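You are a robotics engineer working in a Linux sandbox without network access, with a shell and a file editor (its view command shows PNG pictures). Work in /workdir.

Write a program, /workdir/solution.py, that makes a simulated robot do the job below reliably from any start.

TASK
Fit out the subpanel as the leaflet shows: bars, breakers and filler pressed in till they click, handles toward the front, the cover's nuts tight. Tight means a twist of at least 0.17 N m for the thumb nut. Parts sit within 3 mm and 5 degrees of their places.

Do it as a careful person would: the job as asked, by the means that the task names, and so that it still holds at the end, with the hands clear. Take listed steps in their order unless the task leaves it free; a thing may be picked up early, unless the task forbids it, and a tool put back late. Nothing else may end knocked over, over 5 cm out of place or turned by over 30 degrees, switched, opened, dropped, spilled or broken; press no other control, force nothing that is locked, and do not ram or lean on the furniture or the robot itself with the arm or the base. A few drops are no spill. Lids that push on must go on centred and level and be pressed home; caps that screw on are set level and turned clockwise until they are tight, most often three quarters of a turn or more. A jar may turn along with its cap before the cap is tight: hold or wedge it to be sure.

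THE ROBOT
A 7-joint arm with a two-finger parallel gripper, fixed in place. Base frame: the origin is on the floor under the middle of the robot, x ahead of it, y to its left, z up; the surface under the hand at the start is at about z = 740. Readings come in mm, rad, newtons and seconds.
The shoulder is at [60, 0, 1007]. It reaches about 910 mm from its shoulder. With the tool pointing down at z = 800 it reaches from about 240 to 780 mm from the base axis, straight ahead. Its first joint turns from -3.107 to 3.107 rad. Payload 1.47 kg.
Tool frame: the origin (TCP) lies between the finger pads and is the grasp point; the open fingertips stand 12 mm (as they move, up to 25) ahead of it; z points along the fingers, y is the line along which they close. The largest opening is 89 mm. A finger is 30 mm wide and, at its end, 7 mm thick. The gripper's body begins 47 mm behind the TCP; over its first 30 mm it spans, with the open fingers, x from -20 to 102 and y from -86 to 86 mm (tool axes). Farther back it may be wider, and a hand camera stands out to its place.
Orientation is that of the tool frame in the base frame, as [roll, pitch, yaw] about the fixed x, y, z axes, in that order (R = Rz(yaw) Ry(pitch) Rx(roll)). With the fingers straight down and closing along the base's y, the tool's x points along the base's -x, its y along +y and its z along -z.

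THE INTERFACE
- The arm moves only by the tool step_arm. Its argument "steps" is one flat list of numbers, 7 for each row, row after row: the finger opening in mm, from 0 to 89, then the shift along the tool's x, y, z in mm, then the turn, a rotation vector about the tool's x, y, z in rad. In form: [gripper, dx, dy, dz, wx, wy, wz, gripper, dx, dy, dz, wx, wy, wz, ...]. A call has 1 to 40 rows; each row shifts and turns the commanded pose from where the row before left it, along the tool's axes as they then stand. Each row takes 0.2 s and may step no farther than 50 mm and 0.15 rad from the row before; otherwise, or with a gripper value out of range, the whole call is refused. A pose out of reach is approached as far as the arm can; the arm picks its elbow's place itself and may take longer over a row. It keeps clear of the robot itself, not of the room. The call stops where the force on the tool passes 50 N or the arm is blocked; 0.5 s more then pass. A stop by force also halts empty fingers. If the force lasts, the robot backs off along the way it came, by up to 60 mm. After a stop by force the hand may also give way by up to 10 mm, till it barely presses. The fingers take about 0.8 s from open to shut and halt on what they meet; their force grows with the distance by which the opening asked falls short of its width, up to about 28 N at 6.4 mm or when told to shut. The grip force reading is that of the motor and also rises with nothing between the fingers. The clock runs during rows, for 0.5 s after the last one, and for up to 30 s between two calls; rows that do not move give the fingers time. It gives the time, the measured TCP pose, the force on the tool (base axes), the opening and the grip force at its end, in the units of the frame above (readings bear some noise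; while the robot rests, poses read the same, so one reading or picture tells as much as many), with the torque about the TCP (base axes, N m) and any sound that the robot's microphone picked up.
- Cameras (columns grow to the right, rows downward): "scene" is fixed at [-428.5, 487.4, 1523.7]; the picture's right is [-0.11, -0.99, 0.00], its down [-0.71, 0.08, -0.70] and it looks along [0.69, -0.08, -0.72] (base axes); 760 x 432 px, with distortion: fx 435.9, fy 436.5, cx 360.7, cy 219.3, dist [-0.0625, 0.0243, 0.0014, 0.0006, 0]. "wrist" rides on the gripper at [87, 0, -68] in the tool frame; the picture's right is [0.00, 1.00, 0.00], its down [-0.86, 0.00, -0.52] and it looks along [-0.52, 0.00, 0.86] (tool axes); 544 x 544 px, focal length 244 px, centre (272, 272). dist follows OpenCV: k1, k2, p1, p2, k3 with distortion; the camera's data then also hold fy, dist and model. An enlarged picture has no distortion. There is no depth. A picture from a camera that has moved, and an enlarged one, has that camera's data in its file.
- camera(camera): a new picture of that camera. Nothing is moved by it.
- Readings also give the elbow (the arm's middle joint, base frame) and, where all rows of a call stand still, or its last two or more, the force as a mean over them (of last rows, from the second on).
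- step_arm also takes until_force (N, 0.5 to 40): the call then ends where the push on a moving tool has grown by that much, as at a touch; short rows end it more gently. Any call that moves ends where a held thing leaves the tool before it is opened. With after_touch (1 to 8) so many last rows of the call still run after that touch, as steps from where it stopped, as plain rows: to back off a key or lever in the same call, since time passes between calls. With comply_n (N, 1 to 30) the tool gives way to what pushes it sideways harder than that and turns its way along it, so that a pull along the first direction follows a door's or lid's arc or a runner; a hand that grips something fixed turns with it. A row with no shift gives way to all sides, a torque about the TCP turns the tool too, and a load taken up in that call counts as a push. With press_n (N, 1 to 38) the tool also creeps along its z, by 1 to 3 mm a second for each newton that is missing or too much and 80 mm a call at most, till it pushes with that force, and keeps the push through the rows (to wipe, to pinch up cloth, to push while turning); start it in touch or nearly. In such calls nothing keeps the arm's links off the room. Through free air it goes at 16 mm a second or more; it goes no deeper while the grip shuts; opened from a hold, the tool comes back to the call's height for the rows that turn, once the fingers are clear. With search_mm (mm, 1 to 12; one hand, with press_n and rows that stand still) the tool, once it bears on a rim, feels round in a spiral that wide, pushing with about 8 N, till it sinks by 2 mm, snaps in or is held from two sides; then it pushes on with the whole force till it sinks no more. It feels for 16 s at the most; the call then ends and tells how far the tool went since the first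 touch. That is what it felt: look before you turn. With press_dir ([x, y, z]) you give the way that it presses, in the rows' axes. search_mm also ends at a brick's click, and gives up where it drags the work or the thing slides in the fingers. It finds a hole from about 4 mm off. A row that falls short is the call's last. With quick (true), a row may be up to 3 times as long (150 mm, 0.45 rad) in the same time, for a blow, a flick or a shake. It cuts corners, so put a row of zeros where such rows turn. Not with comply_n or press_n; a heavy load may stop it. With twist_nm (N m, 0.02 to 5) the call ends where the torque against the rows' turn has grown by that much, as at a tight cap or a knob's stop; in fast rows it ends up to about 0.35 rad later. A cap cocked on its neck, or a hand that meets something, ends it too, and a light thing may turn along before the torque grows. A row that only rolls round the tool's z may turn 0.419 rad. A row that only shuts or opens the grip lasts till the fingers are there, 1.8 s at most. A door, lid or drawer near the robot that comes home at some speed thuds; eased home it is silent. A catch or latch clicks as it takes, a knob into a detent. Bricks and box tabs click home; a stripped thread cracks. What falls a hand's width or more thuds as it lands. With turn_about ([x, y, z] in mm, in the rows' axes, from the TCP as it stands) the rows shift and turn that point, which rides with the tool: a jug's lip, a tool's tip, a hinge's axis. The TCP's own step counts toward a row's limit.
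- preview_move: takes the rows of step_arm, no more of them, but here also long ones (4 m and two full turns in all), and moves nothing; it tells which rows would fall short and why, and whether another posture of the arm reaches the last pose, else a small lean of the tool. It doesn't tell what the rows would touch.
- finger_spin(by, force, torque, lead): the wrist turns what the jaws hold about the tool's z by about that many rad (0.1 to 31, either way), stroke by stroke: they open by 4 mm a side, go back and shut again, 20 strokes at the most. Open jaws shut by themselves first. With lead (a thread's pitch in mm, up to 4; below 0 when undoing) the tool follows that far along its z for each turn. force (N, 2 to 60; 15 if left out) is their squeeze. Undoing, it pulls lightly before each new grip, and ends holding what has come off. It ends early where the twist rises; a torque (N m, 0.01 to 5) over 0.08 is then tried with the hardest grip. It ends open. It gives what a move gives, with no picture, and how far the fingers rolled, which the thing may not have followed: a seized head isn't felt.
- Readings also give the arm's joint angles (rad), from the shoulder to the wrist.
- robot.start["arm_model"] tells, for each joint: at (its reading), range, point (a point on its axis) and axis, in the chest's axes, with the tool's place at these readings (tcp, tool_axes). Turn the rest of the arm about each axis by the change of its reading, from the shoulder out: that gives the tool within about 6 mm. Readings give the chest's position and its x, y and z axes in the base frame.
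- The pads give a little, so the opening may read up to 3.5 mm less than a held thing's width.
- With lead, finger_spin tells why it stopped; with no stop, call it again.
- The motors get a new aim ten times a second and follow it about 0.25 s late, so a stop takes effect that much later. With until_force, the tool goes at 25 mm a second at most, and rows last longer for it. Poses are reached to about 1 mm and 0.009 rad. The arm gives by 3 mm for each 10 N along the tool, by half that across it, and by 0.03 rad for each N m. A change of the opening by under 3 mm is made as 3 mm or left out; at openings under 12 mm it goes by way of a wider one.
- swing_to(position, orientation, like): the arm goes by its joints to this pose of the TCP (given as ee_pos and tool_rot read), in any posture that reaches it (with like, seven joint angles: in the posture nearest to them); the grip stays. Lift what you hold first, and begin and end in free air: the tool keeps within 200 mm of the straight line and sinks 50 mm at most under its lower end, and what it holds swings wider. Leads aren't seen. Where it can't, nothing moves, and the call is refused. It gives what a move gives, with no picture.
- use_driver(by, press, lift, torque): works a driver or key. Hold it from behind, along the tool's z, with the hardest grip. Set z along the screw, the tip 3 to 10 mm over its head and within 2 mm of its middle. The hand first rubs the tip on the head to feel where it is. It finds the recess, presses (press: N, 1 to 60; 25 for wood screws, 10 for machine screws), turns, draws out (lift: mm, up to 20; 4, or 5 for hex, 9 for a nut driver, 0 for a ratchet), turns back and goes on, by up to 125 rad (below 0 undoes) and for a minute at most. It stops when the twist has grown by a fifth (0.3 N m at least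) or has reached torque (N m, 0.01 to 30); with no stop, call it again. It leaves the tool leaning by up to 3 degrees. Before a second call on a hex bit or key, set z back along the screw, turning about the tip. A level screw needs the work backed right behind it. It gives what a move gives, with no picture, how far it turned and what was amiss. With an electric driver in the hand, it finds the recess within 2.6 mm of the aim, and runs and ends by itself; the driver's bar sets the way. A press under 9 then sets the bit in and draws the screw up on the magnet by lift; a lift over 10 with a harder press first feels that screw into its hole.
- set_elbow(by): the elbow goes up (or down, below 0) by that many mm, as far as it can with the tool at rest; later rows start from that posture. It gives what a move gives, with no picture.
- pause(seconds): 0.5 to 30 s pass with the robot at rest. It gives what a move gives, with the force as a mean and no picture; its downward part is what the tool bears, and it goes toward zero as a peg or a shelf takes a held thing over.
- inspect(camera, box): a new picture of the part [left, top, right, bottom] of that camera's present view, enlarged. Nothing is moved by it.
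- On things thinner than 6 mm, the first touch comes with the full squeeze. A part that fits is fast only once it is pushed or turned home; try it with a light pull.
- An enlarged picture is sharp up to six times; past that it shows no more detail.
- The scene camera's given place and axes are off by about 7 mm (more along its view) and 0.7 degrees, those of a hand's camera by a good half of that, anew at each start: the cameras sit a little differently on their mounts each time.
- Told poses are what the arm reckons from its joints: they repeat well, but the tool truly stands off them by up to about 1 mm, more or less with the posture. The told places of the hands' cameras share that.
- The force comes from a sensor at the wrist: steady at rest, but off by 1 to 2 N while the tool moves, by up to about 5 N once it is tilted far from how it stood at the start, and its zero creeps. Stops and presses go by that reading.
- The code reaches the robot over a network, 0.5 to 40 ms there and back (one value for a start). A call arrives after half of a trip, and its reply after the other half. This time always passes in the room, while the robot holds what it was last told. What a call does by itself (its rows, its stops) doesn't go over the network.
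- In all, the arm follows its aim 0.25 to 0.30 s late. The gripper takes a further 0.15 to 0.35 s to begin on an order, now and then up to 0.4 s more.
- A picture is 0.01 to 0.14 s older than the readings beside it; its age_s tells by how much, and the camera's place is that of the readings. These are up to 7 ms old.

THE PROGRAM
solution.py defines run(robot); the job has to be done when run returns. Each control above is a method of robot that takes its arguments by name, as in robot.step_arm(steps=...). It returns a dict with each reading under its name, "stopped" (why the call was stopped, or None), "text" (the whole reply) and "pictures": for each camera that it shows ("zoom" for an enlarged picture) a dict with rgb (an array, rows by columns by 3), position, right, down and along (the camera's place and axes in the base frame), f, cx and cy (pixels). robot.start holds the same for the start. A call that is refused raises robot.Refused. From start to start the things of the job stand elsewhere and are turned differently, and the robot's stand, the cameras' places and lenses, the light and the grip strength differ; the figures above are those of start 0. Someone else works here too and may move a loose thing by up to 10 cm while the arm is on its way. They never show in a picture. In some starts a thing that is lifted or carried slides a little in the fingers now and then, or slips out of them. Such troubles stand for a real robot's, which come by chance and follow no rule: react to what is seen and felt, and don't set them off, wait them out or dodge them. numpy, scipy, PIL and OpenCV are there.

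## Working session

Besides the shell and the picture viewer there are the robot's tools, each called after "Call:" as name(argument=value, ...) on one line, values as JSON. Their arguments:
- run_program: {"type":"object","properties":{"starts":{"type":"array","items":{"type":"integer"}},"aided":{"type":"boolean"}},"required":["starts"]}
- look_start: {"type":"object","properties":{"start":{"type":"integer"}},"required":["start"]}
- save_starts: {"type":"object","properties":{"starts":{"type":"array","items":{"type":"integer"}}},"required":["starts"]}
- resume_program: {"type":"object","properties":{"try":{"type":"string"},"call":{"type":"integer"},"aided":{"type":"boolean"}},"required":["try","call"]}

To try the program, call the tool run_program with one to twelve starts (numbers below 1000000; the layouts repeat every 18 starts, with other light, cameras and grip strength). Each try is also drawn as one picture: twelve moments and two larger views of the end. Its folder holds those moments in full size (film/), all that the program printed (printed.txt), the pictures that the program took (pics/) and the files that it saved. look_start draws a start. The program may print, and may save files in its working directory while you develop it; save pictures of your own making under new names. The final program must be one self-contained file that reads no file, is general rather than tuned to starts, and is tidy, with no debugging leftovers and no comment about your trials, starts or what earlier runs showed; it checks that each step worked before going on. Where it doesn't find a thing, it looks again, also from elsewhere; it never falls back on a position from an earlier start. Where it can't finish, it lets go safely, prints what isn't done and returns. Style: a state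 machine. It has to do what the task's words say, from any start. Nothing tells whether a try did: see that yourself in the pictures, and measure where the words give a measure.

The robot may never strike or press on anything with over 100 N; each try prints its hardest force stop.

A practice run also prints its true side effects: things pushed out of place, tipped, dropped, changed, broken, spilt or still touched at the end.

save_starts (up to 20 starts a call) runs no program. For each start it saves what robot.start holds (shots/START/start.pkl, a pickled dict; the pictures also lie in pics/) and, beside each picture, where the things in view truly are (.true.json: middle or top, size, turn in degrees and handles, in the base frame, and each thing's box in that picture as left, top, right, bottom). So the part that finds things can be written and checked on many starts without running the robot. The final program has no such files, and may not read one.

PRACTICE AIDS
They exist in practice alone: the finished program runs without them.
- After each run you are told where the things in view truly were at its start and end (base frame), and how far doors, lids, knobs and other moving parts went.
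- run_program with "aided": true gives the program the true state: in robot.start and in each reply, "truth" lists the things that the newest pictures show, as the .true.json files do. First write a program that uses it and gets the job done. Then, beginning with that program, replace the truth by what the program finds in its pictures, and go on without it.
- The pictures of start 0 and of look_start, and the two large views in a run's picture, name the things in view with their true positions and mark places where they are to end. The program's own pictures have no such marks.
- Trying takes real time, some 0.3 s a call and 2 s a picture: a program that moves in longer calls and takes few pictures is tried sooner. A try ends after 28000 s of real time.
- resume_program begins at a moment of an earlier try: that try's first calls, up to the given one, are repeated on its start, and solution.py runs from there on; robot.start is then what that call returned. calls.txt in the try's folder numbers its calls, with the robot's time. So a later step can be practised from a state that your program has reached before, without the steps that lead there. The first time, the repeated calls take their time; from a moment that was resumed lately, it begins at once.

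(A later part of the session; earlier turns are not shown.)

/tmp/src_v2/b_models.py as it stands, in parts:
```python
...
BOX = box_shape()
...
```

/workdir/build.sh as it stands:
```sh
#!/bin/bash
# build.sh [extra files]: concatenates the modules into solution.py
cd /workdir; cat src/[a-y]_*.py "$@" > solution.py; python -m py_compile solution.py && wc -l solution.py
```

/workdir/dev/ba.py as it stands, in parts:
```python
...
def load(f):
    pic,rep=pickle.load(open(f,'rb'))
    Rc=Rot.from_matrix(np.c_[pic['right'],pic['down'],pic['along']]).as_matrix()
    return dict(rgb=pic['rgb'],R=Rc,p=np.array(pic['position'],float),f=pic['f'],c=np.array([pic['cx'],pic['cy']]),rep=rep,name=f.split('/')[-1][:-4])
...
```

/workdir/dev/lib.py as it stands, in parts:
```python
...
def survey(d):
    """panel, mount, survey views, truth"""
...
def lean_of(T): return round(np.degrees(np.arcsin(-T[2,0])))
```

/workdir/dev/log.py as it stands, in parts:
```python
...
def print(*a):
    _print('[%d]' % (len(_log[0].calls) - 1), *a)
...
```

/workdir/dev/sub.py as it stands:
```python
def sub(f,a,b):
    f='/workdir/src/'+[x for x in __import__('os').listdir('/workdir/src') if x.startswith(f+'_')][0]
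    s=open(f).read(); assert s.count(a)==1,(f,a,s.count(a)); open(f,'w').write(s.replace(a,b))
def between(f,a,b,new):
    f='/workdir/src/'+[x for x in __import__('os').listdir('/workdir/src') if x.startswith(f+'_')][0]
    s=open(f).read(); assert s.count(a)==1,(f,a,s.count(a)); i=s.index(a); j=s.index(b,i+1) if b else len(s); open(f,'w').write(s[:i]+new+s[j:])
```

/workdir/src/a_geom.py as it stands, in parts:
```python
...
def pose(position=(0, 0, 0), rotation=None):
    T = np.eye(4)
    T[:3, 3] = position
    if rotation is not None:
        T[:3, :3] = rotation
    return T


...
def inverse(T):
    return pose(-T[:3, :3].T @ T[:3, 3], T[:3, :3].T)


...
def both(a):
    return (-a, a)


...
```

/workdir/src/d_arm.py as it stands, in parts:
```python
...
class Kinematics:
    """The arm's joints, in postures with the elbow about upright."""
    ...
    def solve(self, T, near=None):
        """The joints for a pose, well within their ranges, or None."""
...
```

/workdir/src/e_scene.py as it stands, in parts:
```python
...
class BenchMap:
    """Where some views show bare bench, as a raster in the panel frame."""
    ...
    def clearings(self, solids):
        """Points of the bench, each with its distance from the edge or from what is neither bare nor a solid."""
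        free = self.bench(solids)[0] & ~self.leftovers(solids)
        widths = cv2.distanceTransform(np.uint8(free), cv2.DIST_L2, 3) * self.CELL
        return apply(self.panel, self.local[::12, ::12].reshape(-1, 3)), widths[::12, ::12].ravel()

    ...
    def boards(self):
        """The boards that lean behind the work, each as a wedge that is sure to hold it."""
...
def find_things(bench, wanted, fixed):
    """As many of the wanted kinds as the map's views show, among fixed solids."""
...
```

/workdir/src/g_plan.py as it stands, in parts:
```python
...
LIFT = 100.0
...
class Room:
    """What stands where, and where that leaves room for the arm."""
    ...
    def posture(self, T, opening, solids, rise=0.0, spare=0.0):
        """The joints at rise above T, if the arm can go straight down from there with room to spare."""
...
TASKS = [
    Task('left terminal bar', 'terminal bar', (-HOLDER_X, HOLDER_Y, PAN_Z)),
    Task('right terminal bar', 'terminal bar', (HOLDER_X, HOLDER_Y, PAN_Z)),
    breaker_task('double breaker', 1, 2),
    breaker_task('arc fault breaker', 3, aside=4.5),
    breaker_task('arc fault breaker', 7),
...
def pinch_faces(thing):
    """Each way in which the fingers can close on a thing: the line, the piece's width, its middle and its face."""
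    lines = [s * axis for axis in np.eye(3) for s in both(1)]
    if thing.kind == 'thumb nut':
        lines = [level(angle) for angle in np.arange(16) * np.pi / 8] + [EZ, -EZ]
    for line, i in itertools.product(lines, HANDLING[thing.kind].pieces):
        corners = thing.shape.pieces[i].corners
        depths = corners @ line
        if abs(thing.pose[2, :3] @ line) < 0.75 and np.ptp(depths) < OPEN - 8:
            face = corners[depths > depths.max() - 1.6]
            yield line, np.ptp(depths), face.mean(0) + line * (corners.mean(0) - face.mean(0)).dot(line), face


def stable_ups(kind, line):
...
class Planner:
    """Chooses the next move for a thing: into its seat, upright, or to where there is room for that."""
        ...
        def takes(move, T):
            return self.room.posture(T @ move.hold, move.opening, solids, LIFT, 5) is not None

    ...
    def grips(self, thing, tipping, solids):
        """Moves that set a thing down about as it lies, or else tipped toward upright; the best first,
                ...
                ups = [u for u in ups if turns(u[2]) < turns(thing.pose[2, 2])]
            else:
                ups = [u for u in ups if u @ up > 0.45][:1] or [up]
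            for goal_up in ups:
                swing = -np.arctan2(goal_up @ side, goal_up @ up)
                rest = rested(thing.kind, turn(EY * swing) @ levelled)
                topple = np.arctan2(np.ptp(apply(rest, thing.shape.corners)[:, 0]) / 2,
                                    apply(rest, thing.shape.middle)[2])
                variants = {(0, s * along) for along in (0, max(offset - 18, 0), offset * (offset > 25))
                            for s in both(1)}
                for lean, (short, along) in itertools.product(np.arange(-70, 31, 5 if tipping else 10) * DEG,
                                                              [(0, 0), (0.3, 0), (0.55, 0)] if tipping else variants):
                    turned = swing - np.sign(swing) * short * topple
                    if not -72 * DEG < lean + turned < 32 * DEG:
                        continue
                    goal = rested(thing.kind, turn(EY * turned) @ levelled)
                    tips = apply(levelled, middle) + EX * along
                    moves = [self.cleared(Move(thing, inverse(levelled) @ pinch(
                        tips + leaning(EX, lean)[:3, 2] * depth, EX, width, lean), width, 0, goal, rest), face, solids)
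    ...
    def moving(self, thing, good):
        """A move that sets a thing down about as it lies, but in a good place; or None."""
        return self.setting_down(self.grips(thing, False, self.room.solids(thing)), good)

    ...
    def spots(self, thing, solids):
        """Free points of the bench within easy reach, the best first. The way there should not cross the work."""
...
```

View /tmp/m.png

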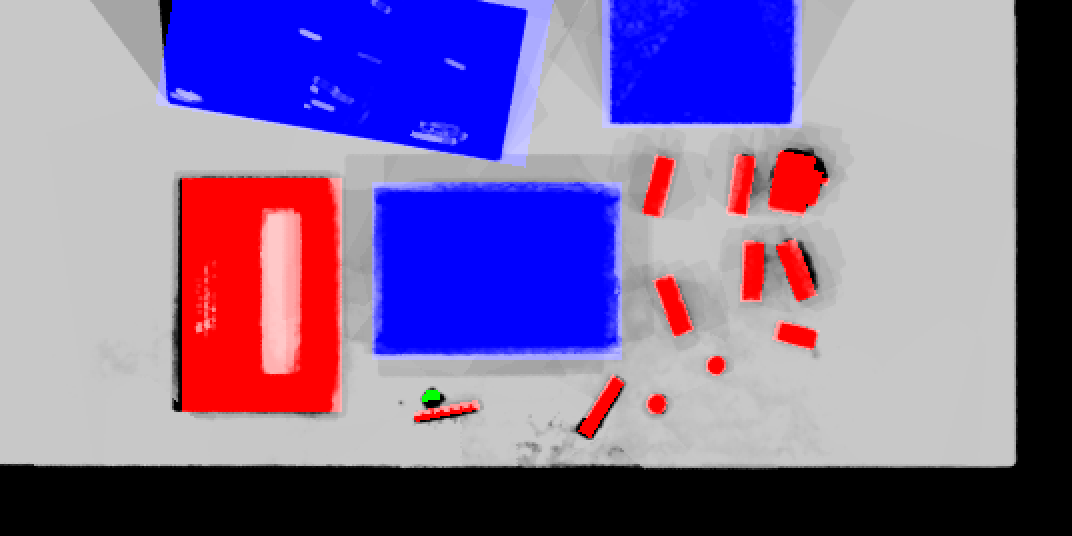

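```bash
cd /workdir; cat > /tmp/e.py <<'EOF'
exec(open('/workdir/dev/sub.py').read())
between('g','''        def takes(move, T):''','''        for other in sorted(''','''        def flippable(later):
            return any(self.room.posture(later.pose @ flip.hold, flip.opening, solids, LIFT, 5) is not None
                       for flip in flips)

        move = self.moving(thing, fits, True)
        if not move and (astray or thing.upright):
            move = self.moving(thing, fits)
        elif not move:
            flips = (flip for flip in self.grips(thing, True, []) if self.setting_down([flip], fits))
            flips = list(itertools.islice(flips, 8))
            move = self.moving(thing, flippable)
''')
between('g','''    def moving(self''','''            outward = self.room''','''    def moving(self, thing, good, tipping=False):
        """A move that sets a thing down in a good place; or None."""
        solids = self.room.solids(thing)
        moves = (move for move in self.grips(thing, tipping, solids)
                 if self.room.posture(thing.pose @ move.hold, move.opening, solids, LIFT) is not None)
        return self.setting_down(list(itertools.islice(moves, 12)), good)

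    def setting_down(self, moves, good):
        """The first of some moves of one thing for which there is a good place on the bench, or None."""
        if not moves:
            return None
        thing = moves[0].thing
        solids = self.room.solids(thing)
        for spare, move, spot in itertools.product((12, 0), moves, self.spots(thing, solids)):
''')
EOF
python /tmp/e.py; (python /tmp/p.py 012_start{6,3,0} > /tmp/o1 2>&1 &  python /tmp/p.py 012_start{8,4} 016_start1{0,3} > /tmp/o2 2>&1; wait); cat /tmp/o1 /tmp/o2
```

```text
012_start6
   12[array([ -82., -156.])]
   left termi: lean 0->0 w10/24 [ -62. -174.]->[  10. -180.] 0.8s
   right term: lean -60->12 w80/89 [ 131. -169.]->[ 130. -180.] 0.2s
   double bre OTHER: lean -20->-20 w25/39 [306. 106.]->[ 340. -180.] 8.3s
   double bre OTHER: lean 0->0 w25/39 [374.   1.]->[ 460. -150.] 8.6s
   double bre OTHER: lean 0->0 w25/39 [320.  -1.]->[ 100. -180.] 6.5s
   double bre OTHER: lean -10->-10 w25/39 [203. 105.]->[-500. -150.] 6.9s
   double breaker in slot 1-2: NO PLAN 4.8 r=794
012_start3
   12[]
   left termi: lean 15->-57 w80/89 [  29. -158.]->[  40. -180.] 0.2s
   right term: lean 0->0 w16/30 [ -74. -167.]->[-105. -174.] 1.3s
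   right term: lean -55->17 w80/89 [-110. -180.]->[-110. -180.] 0.2s
   double bre: lean 10->10 w74/88 [380. 109.]->[ 520. -120.] 3.1s
   ground fau: lean 25->-65 w74/88 [393. -67.]->[400. -60.] 0.3s
   single bre: lean 20->-64 w74/88 [295.  87.]->[280.  60.] 0.4s
012_start0
   12[array([ -79., -160.])]
   left termi: lean 0->0 w16/30 [ -49. -171.]->[ 522. -158.] 1.0s
   left termi: lean -60->12 w80/89 [ 520. -150.]->[ 520. -150.] 0.2s
   right term: lean 0->0 w16/30 [  49. -150.]->[ 522. -158.] 1.1s
   right term: lean -60->12 w80/89 [ 520. -150.]->[ 520. -150.] 0.2s
   double bre: lean 10->-69 w74/88 [374.  77.]->[460.  60.] 1.0s
012_start8
   12[]
   left termi: lean -55->17 w80/89 [ -56. -178.]->[ 400. -150.] 0.2s
   right term: lean 0->0 w16/30 [  46. -166.]->[ 407. -147.] 1.2s
   right term: lean -50->22 w80/89 [ 400. -150.]->[ 400. -150.] 0.2s
   arc fault : lean 0->0 w74/88 [190.  45.]->[ 369. -162.] 2.5s
   arc fault : lean 25->-65 w74/88 [ 400. -150.]->[ 400. -150.] 0.3s
012_start4
   12[array([ -80., -160.])]
   left termi: lean 0->0 w80/89 [  48. -150.]->[  10. -180.] 0.9s
   single bre: lean 25->-65 w74/88 [302. 123.]->[ 520. -120.] 0.4s
   single bre: lean 25->-65 w74/88 [286. -34.]->[ 370. -150.] 0.4s
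Traceback (most recent call last):
  File "/tmp/p.py", line 10, in <module>
    th=min((t for t in room.loose if t.kind==task.kind),key=lambda t:not t.upright)
ValueError: min() iterable argument is empty
```

```bash
cd /workdir; cat > /tmp/t.py <<'EOF'
exec(open('/workdir/dev/lib.py').read())
P,M,V,truth=survey('012_start6'); B=BenchMap(P,V); room=Room(Kinematics(pickle.load(open(f'/workdir/shots/6/start.pkl','rb'))))
room.floor=P[2,3]; room.fixed=[(BOX,P)]; room.boards=B.boards(); room.loose=find_things(B,[t.kind for t in TASKS],room.fixed+room.boards)
pl=Planner(room,P); pl.clearings=B.clearings(room.solids())
th=[t for t in room.loose if 'double' in t.kind][0]; print(inverse(P)@th.pose)
for solids in (room.fixed+room.boards,room.solids(th)):
  for tip in (True,False):
    G=pl.grips(th,tip,solids); print(tip,len(G),[(round(m.width),lean_of(th.pose@m.hold),m.hold[:3,3].round().tolist()) for m in G if room.kinematics.solve(th.pose@m.hold) is not None and room.posture(th.pose@m.hold,m.opening,solids,LIFT) is not None][:8])
    print('  ik',[(round(m.width),lean_of(th.pose@m.hold)) for m in G if room.kinematics.solve(th.pose@m.hold) is not None][:20],sorted({round(m.width) for m in G}))
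EOF
python /tmp/t.py; python - <<'EOF'
import json
for t in json.load(open('/workdir/shots/6/pics/000_scene.true.json'))['things']:
    if 'double' in t['name']: print(t)
EOF
```

```text
[[ -0.     -0.195   0.981 345.787]
 [  0.     -0.981  -0.195 113.467]
 [  1.      0.      0.     24.105]
 [  0.      0.      0.      1.   ]]
True 42 []
  ik [] [42, 74]
False 69 []
  ik [] [42, 74]
True 42 []
  ik [] [42, 74]
False 63 []
  ik [] [42, 74]
{'name': 'double breaker', 'centre': [825.0, 217.0, 765.0], 'size': [50.0, 74.0, 68.0], 'yaw': 120.0, 'tilt': 90, 'foot_top_z': [740.0, 790.0], 'box': [371, 157, 400, 184]}
```

```bash
cd /workdir; cat > /tmp/e.py <<'EOF'
exec(open('/workdir/dev/sub.py').read())
sub('g','''                variants = {(0, s * along) for along in (0, max(offset - 18, 0), offset * (offset > 25))
                            for s in both(1)}
''','''                alongs = [0] + [offset + beyond for beyond in (-18, 2, 10) if offset > 20]
                variants = {(0, s * along) for along in alongs for s in both(1)}
''')
EOF
python /tmp/e.py; python /tmp/t.py | tail -4; python /tmp/p.py 012_start6
```

```text
True 42 []
  ik [] [42, 74]
False 115 []
  ik [] [42, 74]
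012_start6
   12[array([ -82., -156.])]
   left termi: lean 0->0 w10/24 [ -62. -174.]->[  10. -180.] 0.9s
   right term: lean -60->12 w80/89 [ 131. -169.]->[ 130. -180.] 0.2s
   double bre OTHER: lean -20->-20 w25/39 [306. 106.]->[ 340. -180.] 10.0s
   double bre OTHER: lean 0->0 w25/39 [374.   1.]->[ 460. -150.] 9.8s
   double bre OTHER: lean 0->0 w25/39 [320.  -1.]->[ 100. -180.] 8.7s
   double bre OTHER: lean -10->-10 w25/39 [203. 105.]->[-500. -150.] 9.3s
   double breaker in slot 1-2: NO PLAN 6.2 r=794
```

```bash
cd /workdir; cat > /tmp/e.py <<'EOF'
exec(open('/workdir/dev/sub.py').read())
sub('g','''            face = corners[depths > depths.max() - 1.6]
            yield line, np.ptp(depths), face.mean(0) + line * (corners.mean(0) - face.mean(0)).dot(line), face
''','''            face = corners[depths > depths.max() - 1.6]
            middle = (face.min(0) + face.max(0)) / 2
            yield line, np.ptp(depths), middle + line * (depths.max() - np.ptp(depths) / 2 - middle @ line), face
''')
EOF
python /tmp/e.py; python /tmp/t.py | tail -4; python /tmp/p.py 012_start6
```

```text
True 43 []
  ik [] [42, 74]
False 135 [(46, -20, [22.0, 47.0, 23.0]), (46, 20, [22.0, 47.0, 23.0])]
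  ik [(46, -10), (46, 10), (46, -20), (46, 20)] [42, 46, 74]
012_start6
   12[array([ -82., -156.])]
   left termi: lean 0->0 w10/24 [ -62. -174.]->[  10. -180.] 1.0s
   right term: lean -60->12 w80/89 [ 131. -169.]->[ 130. -180.] 0.2s
   double bre: lean -20->-20 w46/60 [379. 107.]->[ 351. -212.] 5.8s
   double bre: lean 30->-60 w74/88 [ 340. -180.]->[ 340. -180.] 0.7s
   arc fault : lean -10->-10 w25/39 [203. 105.]->[ 310. -180.] 4.4s
   ground fau: lean 0->0 w25/39 [374.   1.]->[ 340. -180.] 2.3s
   single bre: lean -20->-20 w25/39 [306. 106.]->[250.   0.] 2.5s
```

```bash
cd /workdir; ./build.sh dev/log.py; python -m pyflakes solution.py 2>/dev/null | head
```

```text
2180 solution.py
```

Call:
run_program(starts=[6,10])

```text
start 6: the program ran to its end; ended at 2004 s after 1187 calls; force stops 0; side effects: none; picture: runs/018_start6/film.png
truly, at the start (base frame, mm): panel cover middle [251.0, 598.0, 769.0], turned -135.0 degrees; terminal bar middle [313.0, 332.0, 749.0], turned -34.0 degrees; terminal bar middle [453.0, 199.0, 745.0], turned 13.0 degrees; double breaker middle [825.0, 217.0, 765.0], turned 120.0 degrees; arc fault breaker middle [607.0, 223.0, 774.0], turned -24.0 degrees; single breaker middle [772.0, 269.0, 774.0], turned -54.0 degrees; ground fault breaker middle [746.0, 146.0, 774.0], turned -24.0 degrees; single breaker middle [707.0, 183.0, 774.0], turned -48.0 degrees; arc fault breaker middle [699.0, 341.0, 774.0], turned -59.0 degrees; filler plate middle [688.0, 89.0, 750.0], turned 30.0 degrees; thumb nut middle [505.0, 151.0, 747.0], turned -30.0 degrees; thumb nut middle [591.0, 133.0, 747.0], turned -71.0 degrees
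truly, at the end (base frame, mm): panel cover middle [481.0, 411.0, 821.0], turned -45.0 degrees; double breaker middle [445.0, 482.0, 797.0], turned -45.0 degrees; arc fault breaker middle [472.0, 455.0, 796.0], turned -45.0 degrees; single breaker middle [526.0, 402.0, 796.0], turned -45.0 degrees; ground fault breaker middle [508.0, 420.0, 796.0], turned -46.0 degrees; single breaker middle [490.0, 438.0, 796.0], turned -45.0 degrees; arc fault breaker middle [544.0, 384.0, 796.0], turned -45.0 degrees; filler plate middle [563.0, 366.0, 817.0], turned 135.0 degrees; thumb nut middle [387.0, 490.0, 819.0], turned -27.0 degrees; thumb nut middle [561.0, 316.0, 819.0], turned -76.0 degrees; subpanel leaflet middle [539.0, 732.0, 873.0], turned -55.0 degrees
[-0.01, -0.05,  1.  ]))]
[1064] plan thumb nut final from [-122.71   -9.46   82.06] lean [-2, 0] 24 40 True
[1067]   hover [ 0.12 -0.03  0.04] 0.77 73 [ 0.99  0.37  0.    1.62 -0.03  1.11  1.06]
[1072]   take [-0.02  0.03  0.63] [-7.15  5.9   0.5 ] 24.8 [-0.3 -1.9  0.7] [ 0.98  0.49  0.01  1.75 -0.02  0.87  1.06]
[1075]   spin -0.042888004046403694 [ 0.4 -0.1  0.3] 37.6 the twist at the wrist rose to the torque asked for [ 1.11  0.5  -0.14  1.74  0.07  0.87  1.17]
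[1091]   check [-0.48 -1.4   0.06] -3.8 0.66 304 0.58
[1091] Done: left thumb nut
[1098] study thumb nut [0. 0. 1.] [ 0.21  0.59 -0.38] 0.73 [0.6]
[1098] plan thumb nut final from [ 273.36 -117.83    6.86] lean [0, 0] 24 40 False
[1101]   hover [0.16 0.16 0.05] 0.72 73 [ 0.24  0.35  0.01  1.86 -0.01  0.93 -0.12]
[1110]   take [-1.    0.16 -0.1 ] [-6.6  -2.99  2.14] 24.8 [0.3 0.4 0.3] [ 0.23  0.53  0.02  1.92 -0.    0.69 -0.12]
[1112]   carry 90
[1117]   held [ 1.92 -2.31 30.27] [-0.31  0.3  -1.04] 0.79 0.82 52 24.8 [ 0.55  0.5   0.02  1.64 -0.01  1.   -0.21]
[1119]   line [-0.18  0.04 17.96] [-0.59  2.99 -2.89]
[1120]   bears [0.73 0.96 6.16] [ 0.5  1.1 -0.2] 0
[1121]   spin 3.2461103180220334 [ 0.1  0.1 -0.1] 37.6 None [ 0.97  0.6  -0.51  1.64  0.34  1.    3.06]
[1122]   spin 1.1588553849896925 [ 0.3 -0.1 -0.1] 38.0 None [ 0.95  0.59 -0.48  1.66  0.34  0.98  3.06]
[1123]   spin 0.9792464866241062 [ 0.3  0.1 -0.3] 37.6 the twist at the wrist rose to the torque asked for [ 0.53  0.54  0.04  1.67 -0.01  0.95  0.59]
[1139]   check [ 0.58  1.39 -0.18] -9.7 0.68 240 0.61
[1139] Done: right thumb nut
[1146] study filler plate [0. 0. 1.] [ 0.51  0.6  -0.42] 0.53 [0.88]
[1146] plan filler plate final from [373.7  -79.48   8.96] lean [0, 0] 6 20 False
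[1149]   hover [-0.29 -0.01 -0.04] 0.77 126 [ 0.17  0.64 -0.04  1.4   0.03  1.1   1.17]
[1154]   take [-0.29 -0.77 -0.11] [0.59 4.   0.54] 5.9 [ 0.4  0.1 -0.2] [ 0.17  0.78 -0.04  1.47  0.04  0.89  1.16]
[1156]   carry 110
[1161]   held [ -0.22   1.55 -12.51] [-1.9   0.77 34.77] 0.76 0.61 34 5.9 [ 0.61  0.59  0.02  1.45 -0.01  1.11 -0.15]
[1167]   line [-0.12  0.08 18.42] [ 1.    2.59 -0.87]
[1168]   bears [-0.12 -0.06  0.32] [0.3 0.3 0. ] 0
[1169]   press 22 0 [-0.16 -0.96 37.97] [-9.6 -7.7 21.9] 5.9
[1170]   press 29 1 [ 0.05 -0.46 37.17] [-13.7 -10.7  28.7] 5.9
[1171]   eased [ 0.05 -0.46 37.17] [-0.2 -0.4  0.1]
[1187]   check [ 0.04 -0.72 -0.62] 0.3 0.58 430 0.97
[1187] Done: filler in slot 8
[1187] The subpanel is fitted out.
cpu 67 calls 1188 pics 232

start 10: the program ran to its end; ended at 1756 s after 1043 calls; force stops 0; side effects: none; picture: runs/018_start10/film.png
truly, at the start (base frame, mm): panel cover middle [82.0, 605.0, 769.0], turned 115.0 degrees; terminal bar middle [188.0, 325.0, 745.0], turned -113.0 degrees; terminal bar middle [231.0, 232.0, 749.0], turned -65.0 degrees; double breaker middle [698.0, 142.0, 765.0], turned 94.0 degrees; arc fault breaker middle [455.0, 220.0, 774.0], turned -58.0 degrees; single breaker middle [606.0, 212.0, 752.0], turned -25.0 degrees; ground fault breaker middle [573.0, 98.0, 774.0], turned -23.0 degrees; single breaker middle [500.0, 132.0, 774.0], turned -74.0 degrees; arc fault breaker middle [527.0, 299.0, 774.0], turned -60.0 degrees; filler plate middle [505.0, -7.0, 750.0], turned 73.0 degrees; thumb nut middle [340.0, 152.0, 747.0], turned -53.0 degrees; thumb nut middle [404.0, 165.0, 747.0], turned -33.0 degrees; subpanel leaflet middle [445.0, 682.0, 873.0], turned -41.0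 degrees
truly, at the end (base frame, mm): panel cover middle [340.0, 409.0, 821.0], turned -45.0 degrees; double breaker middle [304.0, 482.0, 796.0], turned -45.0 degrees; arc fault breaker middle [331.0, 455.0, 796.0], turned -45.0 degrees; single breaker middle [385.0, 402.0, 796.0], turned -45.0 degrees; ground fault breaker middle [367.0, 420.0, 796.0], turned -45.0 degrees; single breaker middle [349.0, 437.0, 796.0], turned -45.0 degrees; arc fault breaker middle [403.0, 384.0, 796.0], turned -45.0 degrees; filler plate middle [422.0, 364.0, 817.0], turned 135.0 degrees; thumb nut middle [245.0, 490.0, 819.0], turned -21.0 degrees; thumb nut middle [419.0, 316.0, 819.0], turned -38.0 degrees; subpanel leaflet middle [445.0, 682.0, 873.0], turned -41.0 degrees
03  1.96 -0.01  0.9  -0.08]
[923]   line [-0.41 -0.61 18.09] [-1.59  3.   -3.02]
[924]   bears [-0.2  -0.51  5.4 ] [0.9 0.3 0.1] 0
[925]   spin 2.596463965321959 [ 1.2 -0.1 -0.2] 37.6 None [ 1.21  0.32  0.01  1.99 -0.02  0.83  2.9 ]
[926]   spin -0.3066456173063443 [ 1.1  0.2 -0.3] 37.6 None [ 1.12  0.33  0.09  1.99 -0.04  0.83  2.74]
[927]   spin -0.8048777082125298 [ 1.2  0.4 -0.4] 36.4 the twist at the wrist rose to the torque asked for [ 0.63  0.39  0.63  1.99 -0.31  0.85 -0.57]
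[943]   check [-0.13 -1.43 -0.44] -5.6 0.57 280 0.57
[943] Done: left thumb nut
[950] study thumb nut [0. 0. 1.] [ 0.18 -0.19 -0.92] 0.67 [0.6]
[950] plan thumb nut final from [ 219.44 -126.61    6.23] lean [0, 0] 24 40 False
[953]   hover [ 0.43 -0.47  0.05] 0.73 73 [ 0.44 -0.15  0.    2.5   0.    0.8  -0.08]
[962]   take [0.63 0.55 0.09] [-1.59  5.    0.65] 24.8 [1.3 0.5 0.3] [ 0.43  0.11  0.01  2.57  0.    0.46 -0.08]
[964]   carry 90
[969]   held [ 2.49 -2.86 21.24] [-0.96  0.22 26.94] 0.77 0.78 52 24.8 [ 0.68  0.14  0.04  2.15 -0.01  0.86 -0.06]
[975]   line [ 0.32  0.18 18.13] [-2.67  3.38  0.56]
[976]   bears [-1.23  1.31  5.03] [1.9 2.9 0.2] 0
[977]   spin 2.5308475938329593 [1.  0.5 0.1] 38.0 None [0.71 0.19 0.01 2.17 0.02 0.78 2.72]
[978]   spin -0.1723824877909692 [ 1.3  0.5 -0.1] 38.0 None [ 0.67  0.19  0.06  2.18 -0.01  0.76  2.75]
[979]   spin 0.33438571056694855 [ 1.5  0.3 -0.1] 37.3 the twist at the wrist rose to the torque asked for [ 0.23  0.22  0.51  2.17 -0.15  0.78 -1.39]
[995]   check [-1.01  1.25  0.29] 1.9 0.64 264 0.61
[995] Done: right thumb nut
[1002] study filler plate [0. 0. 1.] [ 1.25  0.38 -0.41] 0.58 [0.9]
[1002] plan filler plate final from [ 412.25 -175.87    9.83] lean [0, 0] 6 20 False
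[1005]   hover [-0.72 -0.21 -0.1 ] 0.81 126 [-0.02  0.04  0.    2.27  0.    0.83  0.28]
[1014]   take [ 0.32 -0.34 -0.16] [ 3.59  2.   -1.33] 5.9 [1.6 0.4 0. ] [-0.01  0.25 -0.    2.34 -0.    0.55  0.28]
[1016]   carry 110
[1021]   held [-1.93  2.85 -3.94] [ -0.89  -0.9  -42.52] 0.72 0.62 32 5.9 [ 0.77  0.23  0.03  2.   -0.01  0.92  0.02]
[1023]   line [ 0.01 -0.27 18.03] [-0.   -3.59 -1.44]
[1024]   bears [-0.9   0.08  2.93] [ 2.3 -0.4 -0.1] 0
[1025]   press 22 0 [-0.83  0.05 39.14] [-4.7 -8.3 21.4] 5.9
[1026]   press 29 1 [-1.18  0.4  38.04] [ -7.3 -11.3  28.9] 5.9
[1027]   eased [-1.11  0.47 38.04] [ 3.8 -1.1  1.7]
[1043]   check [-1.47  0.83 -0.58] 0.1 0.54 439 0.96
[1043] Done: filler in slot 8
[1043] The subpanel is fitted out.
cpu 54 calls 1044 pics 207
```

```bash
cd /workdir; for s in 6 10; do echo == $s; grep -E "Setback|seek|oddit|survey|plan|held|check|search|set down" runs/018_start$s/printed.txt | cut -c1-150 | sed -E 's/ +/ /g; s/(held .*) \[[^]]*\]?$/\1/; s/(set down [-0-9.]{4})[0-9]* .*/\1/' ; done
```

```text
== 6
[72] survey 9 2 12 of 12 []
[79] plan terminal bar (array([ 10., -180., 0.]), array([0., 0., 1.])) from [ -63.15 -173.69 9.77] lean [0, 0] 10 24 False
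[93] held [ 1.85 -0.55 5.42] [ -1.15 5.68 -10.37] 0.75 0.84 68 10.1
[95] set down 6.48
[106] plan terminal bar final from [ 10.31 -179.95 8.97] lean [0, 0] 10 28 False
[120] held [ 1.87 -1.39 4.11] [ -1.03 0.95 -11.36] 0.79 0.78 63 10.1
[146] check [0.02 0.39 3.14] 0.0 0.8 601 1.0
[153] plan terminal bar (array([ 130., -180., 0.]), array([0., 0., 1.])) from [ 130.58 -169.12 4.64] lean [-60, 12] 80 89 False
[168] held [ -0.08 -1.81 105.58] [ -0.39 2.52 -39.49] 0.86 0.75 133 79.9
[170] set down 2.89
[181] plan terminal bar (array([ 130., -180., 0.]), array([0., 0., 1.])) from [ 128. -182.08 9.76] lean [0, 0] 10 24 False
[196] held [ 0.81 0.16 -2.02] [-0.42 0.66 -1.83] 0.8 0.83 65 10.1
[198] set down 2.09
[209] plan terminal bar final from [ 130.75 -179.74 9.26] lean [0, 0] 10 28 False
[228] held [ 1.04 -0.3 -6.1 ] [ 0.05 0.05 -6.2 ] 0.8 0.77 63 10.1
[252] check [0.15 0.55 3.15] 0.0 0.81 597 1.0
[259] plan double breaker (array([ 351., -212., 25.]), array([1., 0., 0.])) from [379.65 107.17 23.81] lean [-20, -20] 46 60 False
[278] held [-0.18 0.77 12.67] [-0.06 -0.19 -2.05] 0.75 0.79 121 46.1
[280] set down -0.8
[291] plan double breaker (array([ 340., -180., 0.]), array([0., 0., 1.])) from [ 340.05 -179.76 24.01] lean [30, -60] 74 88 False
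[310] held [-0.87 0.11 6.21] [ 0.28 -0.72 -10.47] 0.62 0.79 170 74.0
[312] set down -0.1
[323] plan double breaker final from [ 341.05 -179.98 33.37] lean [0, 0] 42 60 False
[340] held [-1.52 1.46 5.96] [ 0.09 -0.08 1.16] 0.65 0.62 219 41.9
[351] search [0.13 0. 2.59] [-0.1 0.6 -0.6] 0 stopped in row 2: it sank and bears again, or is held from two sides; the commanded pose is now the
[369] check [-0.04 -0.25 1.69] -0.1 0.42 1291 0.89
[376] plan arc fault breaker final from [221.15 -42.26 33.32] lean [0, 0] 42 60 False
[392] held [ 0.24 1.3 -19.71] [ 0.37 0.22 -7.58] 0.65 0.71 167 41.9
[423] check [ 0.08 -0.23 0.48] -0.4 0.6 921 0.87
[430] plan arc fault breaker (array([220., -60., 0.]), array([0., 0., 1.])) from [202.68 105.72 32.89] lean [-10, -10] 25 39 False
[448] held [-0.4 0.02 16.61] [ 0.22 0.29 -26.28] 0.77 0.79 105 24.8
[450] set down -0.2
[461] plan arc fault breaker final from [220.52 -60.05 33.28] lean [0, 0] 42 60 False
[478] Setback in carry: the thing slipped out of the fingers
[508] survey 9 2 7 of 8 ['arc fault breaker']
[521] seek ['arc fault breaker'] []
[521] oddities [array([ 317., -212.]), array([ -81., -160.])]
[533] seek ['arc fault breaker'] [(np.float64(0.67), array([583., 7., 751.]), array([-1., 0., -0.])), (np.float64(0.67), array([583., 7., 751.]
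[540] plan arc fault breaker (array([ 340., -180., 0.]), array([-0., 0., 1.])) from [ 357.31 -210.93 11.49] lean [25, -65] 74 88 False
[557] held [ 0.21 -0.08 -11.04] [-1.06 0.36 19.42] 0.66 0.71 183 74.0
[559] set down 0.33
[570] plan arc fault breaker final from [ 340.52 -179.87 33.56] lean [0, 0] 42 60 False
[588] held [ 1.31 1.5 -29.92] [0.16 2.36 2.95] 0.71 0.8 182 41.9
[598] search [ 0.81 -0.51 5.33] [ 0.9 1.1 -1.1] 0 stopped in row 2: it sank and bears again, or is held from two sides; the commanded pose is now 
[598] Setback in lower: the arc fault breaker in slot 7 does not go in
[605] held [ 1.31 1.5 -29.92] [-0.19 2.77 3.13] 0.71 0.74 182 41.9
[607] set down 2.79
[618] plan arc fault breaker final from [ 340.6 -180.33 33.26] lean [0, 0] 42 60 False
[637] held [ 0.95 0.98 -27.87] [ 0.49 -0.43 -2.38] 0.71 0.78 177 41.9
[664] check [-0.03 -0.26 0.7 ] 0.1 0.6 1018 0.91
[671] plan single breaker final from [325.19 -0.61 33.11] lean [0, 0] 42 60 False
[690] held [-2.46 1.65 31.43] [ 2.39 -0.07 -61.23] 0.58 0.68 144 41.9
[704] search [ 0.62 -0.05 1.38] [1.2 0. 0. ] 0 stopped in row 2: it sank and bears again, or is held from two sides; the commanded pose is now the
[722] check [-1.11 -0.06 0.76] -0.4 0.46 804 0.93
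[729] plan ground fault breaker (array([ 340., -180., 0.]), array([0., 0., 1.])) from [374.72 1.07 32.66] lean [0, 0] 25 39 False
[743] held [ -1.34 -5.28 -49.78] [ 1.66 4.72 52.58] 0.47 0.65 100 24.8
[745] set down -0.7
[756] plan ground fault breaker final from [ 340.26 -179.8 33.36] lean [0, 0] 42 60 False
[773] held [ 0.06 -0.77 -13.63] [ 0.76 1.48 -20.31] 0.56 0.62 167 41.9
[783] search [ 0.46 -0.01 1.88] [ 1. -0.9 -0.5] 0 stopped in row 2: it sank and bears again, or is held from two sides; the commanded pose is now 
[801] check [-0. -0.28 0.61] -0.7 0.64 862 0.84
[808] plan single breaker (array([250., 0., 0.]), array([0., 0., 1.])) from [306.08 106.96 33.16] lean [-20, -20] 25 39 False
[823] held [-0.42 0.57 -3.54] [-0.36 0.16 7.04] 0.66 0.81 83 24.8
[825] set down -0.4
[836] plan single breaker final from [250.13 0.77 32.88] lean [0, 0] 42 60 False
[852] Setback in carry: the thing slipped out of the fingers
[882] survey 9 2 5 of 5 []
[889] plan single breaker final from [250.12 5.01 33.09] lean [0, 0] 42 60 False
[908] held [-2.59 1.73 32.32] [ 1.36 -1.15 -37.73] 0.68 0.66 151 41.9
[942] check [ 0.25 -0.49 2.75] -0.5 0.44 624 0.94
[949] plan panel cover final from [-294.89 -29.68 28.74] lean [0, 0] 8 30 False
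[968] held [ 1.42 0.11 -5.42] [-0.34 0.93 4.89] 0.75 0.52 270 7.9
[992] check [-0.88 0.67 -0.47] 0.0 0.67 1888 0.84
[999] plan thumb nut final from [ 199.63 -165.54 7.33] lean [0, 0] 24 40 False
[1013] held [ 1.81 -1.51 22.49] [-0.04 -4.6 8.68] 0.78 0.83 47 23.9
[1018] spin 6.321183922838486 [-0.2 -0.5 -0.2] 24.5 it has come off its thread and is still held [ 0.68 0.55 0.36 1.68 -0.24 0.97 -0.08]
[1021] Setback in screw: the left thumb nut did not come tight
[1050] survey 9 2 2 of 3 ['thumb nut']
[1063] seek ['thumb nut'] [(np.float64(0.4), array([387., 490., 822.]), array([-0.02, -0.04, 1. ])), (np.float64(0.39), array([387., 490., 822.]),
[1064] plan thumb nut final from [-122.71 -9.46 82.06] lean [-2, 0] 24 40 True
[1091] check [-0.48 -1.4 0.06] -3.8 0.66 304 0.58
[1098] plan thumb nut final from [ 273.36 -117.83 6.86] lean [0, 0] 24 40 False
[1117] held [ 1.92 -2.31 30.27] [-0.31 0.3 -1.04] 0.79 0.82 52 24.8
[1139] check [ 0.58 1.39 -0.18] -9.7 0.68 240 0.61
[1146] plan filler plate final from [373.7 -79.48 8.96] lean [0, 0] 6 20 False
[1161] held [ -0.22 1.55 -12.51] [-1.9 0.77 34.77] 0.76 0.61 34 5.9
[1187] check [ 0.04 -0.72 -0.62] 0.3 0.58 430 0.97
== 10
[75] survey 9 2 12 of 12 []
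[82] plan terminal bar final from [ 50.97 -202.13 9.29] lean [0, 0] 10 28 False
[97] held [ 2.85 -1.78 16.72] [ -1.34 1.61 -18.82] 0.62 0.67 69 10.1
[102] search [-0.41 -0.03 3.93] [-0.5 -0.2 1.1] 0 stopped in row 2: it sank and bears again, or is held from two sides; the commanded pose is now 
[120] check [-0.24 -0.99 3.1 ] -0.2 0.73 669 1.0
[127] plan terminal bar (array([ 520., -120., 0.]), array([ 0., -0., 1.])) from [ -47.28 -167.13 4.18] lean [-60, 12] 80 89 False
[151] held [ 0.31 -1.29 75.33] [-0.37 -0.01 15.16] 0.76 0.78 164 79.9
[153] set down 0.64
[164] plan terminal bar (array([ 520., -120., 0.]), array([-0., -0., 1.])) from [ 517.47 -121.09 9.54] lean [0, 0] 10 24 False
[181] Setback in carry: the thing slipped out of the fingers
[211] survey 9 2 11 of 11 []
[218] plan terminal bar final from [ 518.85 -119.74 9.42] lean [0, 0] 10 28 False
[232] held [ 0.54 0.72 -11.49] [ 0.56 -0.82 9.63] 0.66 0.69 70 10.1
[258] check [-0.1 -0.62 3.49] -0.1 0.69 726 1.0
[265] plan double breaker (array([520., -90., 0.]), array([-0., 0., 1.])) from [442.17 66.36 23.78] lean [30, -60] 74 88 False
[279] Setback in carry: the thing slipped out of the fingers
[309] survey 9 2 10 of 10 []
[316] plan double breaker (array([520., -30., 0.]), array([0., 0., 1.])) from [485.9 23.76 23.51] lean [30, -60] 74 88 False
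[330] Setback in carry: the thing slipped out of the fingers
[360] survey 9 2 10 of 10 []
[367] plan double breaker (array([520., -30., 0.]), array([0., 0., 1.])) from [512.46 23.4 23.89] lean [10, -69] 74 88 False
[386] held [-0.75 -0.02 14.64] [ 0.1 0.92 -33.68] 0.58 0.59 249 74.0
[388] set down -1.2
[399] plan double breaker final from [523.34 -32.57 33.38] lean [0, 0] 42 60 False
[414] held [ 0.51 1.67 -4.71] [-0.03 -0.08 4.76] 0.66 0.62 218 41.9
[423] search [ 0.42 -0.11 2.17] [ 0.4 -0.2 -1.7] 0 stopped in row 2: it sank and bears again, or is held from two sides; the commanded pose is now 
[441] check [0.18 0.24 1.16] -0.0 0.47 1242 0.91
[448] plan arc fault breaker final from [215.1 -50.98 32.98] lean [0, 0] 42 60 False
[465] Setback in carry: the thing slipped out of the fingers
[495] survey 9 2 8 of 9 ['arc fault breaker']
[508] seek ['arc fault breaker'] [(np.float64(0.47), array([376., 409., 784.]), array([-1. , 0. , 0.03])), (np.float64(0.47), array([376., 409.,
[509] plan arc fault breaker (array([520., -90., 0.]), array([ 0., -0., 1.])) from [25.67 26.25 43.98] lean [15, -67] 74 88 False
[524] held [ -0.65 0.33 -17.05] [-0.54 4.81 75.09] 0.63 0.67 202 74.0
[526] set down 1.41
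[539] plan arc fault breaker final from [520.11 -88.26 33.17] lean [0, 0] 42 60 False
[558] held [-1.72 1.63 -1.38] [ 2. -0.65 -25.3 ] 0.7 0.72 165 41.9
[571] search [-0.77 -0.7 2.19] [ 0.6 -0.1 -0.9] 0 stopped in row 2: it sank and bears again, or is held from two sides; the commanded pose is now 
[589] check [ 0.05 -0.04 0.59] 0.1 0.61 836 0.87
[596] plan arc fault breaker final from [211.09 56.15 33.35] lean [0, 0] 42 60 False
[616] held [ 0.54 1.15 -26.09] [ 0.35 -0.36 -4.3 ] 0.74 0.74 173 41.9
[647] check [-0.17 0.07 0.79] -0.3 0.59 1016 0.89
[654] plan single breaker final from [310.58 -81.01 33.87] lean [0, 0] 42 60 False
[672] held [-0.05 2.36 -5.49] [ 0.92 -0.65 -22.38] 0.72 0.62 166 42.5
[697] check [-0.8 0.34 0.82] 0.2 0.43 703 0.94
[704] plan ground fault breaker final from [385.54 -53.94 32.93] lean [0, 0] 42 60 False
[719] held [-2.95 2.57 10.35] [ 4.3 -2.36 -42.23] 0.51 0.66 165 41.9
[750] check [-0.06 -0.02 0.49] -0.6 0.59 751 0.84
[757] plan single breaker (array([340., -60., 0.]), array([0., 0., 1.])) from [327.96 50.34 11.56] lean [25, -65] 74 88 False
[777] held [-1.28 0.27 10.8 ] [ 0.21 -0.23 4.56] 0.67 0.76 161 74.0
[779] set down 0.37
[790] plan single breaker final from [340.4 -59.53 33.6 ] lean [0, 0] 42 60 False
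[807] held [ -0.69 1.61 -22.71] [-1.24 -0.47 21.52] 0.65 0.62 152 41.9
[839] check [0.26 0.41 2.17] -1.1 0.49 588 0.94
[846] plan panel cover final from [-319.37 -44.11 28.46] lean [0, 0] 8 30 False
[866] held [ 1.78 0.16 -9.25] [-0.14 1.31 1.16] 0.67 0.42 274 7.9
[890] check [ 0.86 0.07 -0.22] -0.3 0.62 1800 0.87
[897] plan thumb nut final from [ 183.35 -180.75 6.69] lean [0, 0] 24 40 False
[917] held [ 1.51 -1.74 10.07] [-0.01 0.04 -0.91] 0.76 0.77 54 24.8
[943] check [-0.13 -1.43 -0.44] -5.6 0.57 280 0.57
[950] plan thumb nut final from [ 219.44 -126.61 6.23] lean [0, 0] 24 40 False
[969] held [ 2.49 -2.86 21.24] [-0.96 0.22 26.94] 0.77 0.78 52 24.8
[995] check [-1.01 1.25 0.29] 1.9 0.64 264 0.61
[1002] plan filler plate final from [ 412.25 -175.87 9.83] lean [0, 0] 6 20 False
[1021] held [-1.93 2.85 -3.94] [ -0.89 -0.9 -42.52] 0.72 0.62 32 5.9
[1043] check [-1.47 0.83 -0.58] 0.1 0.54 439 0.96
```

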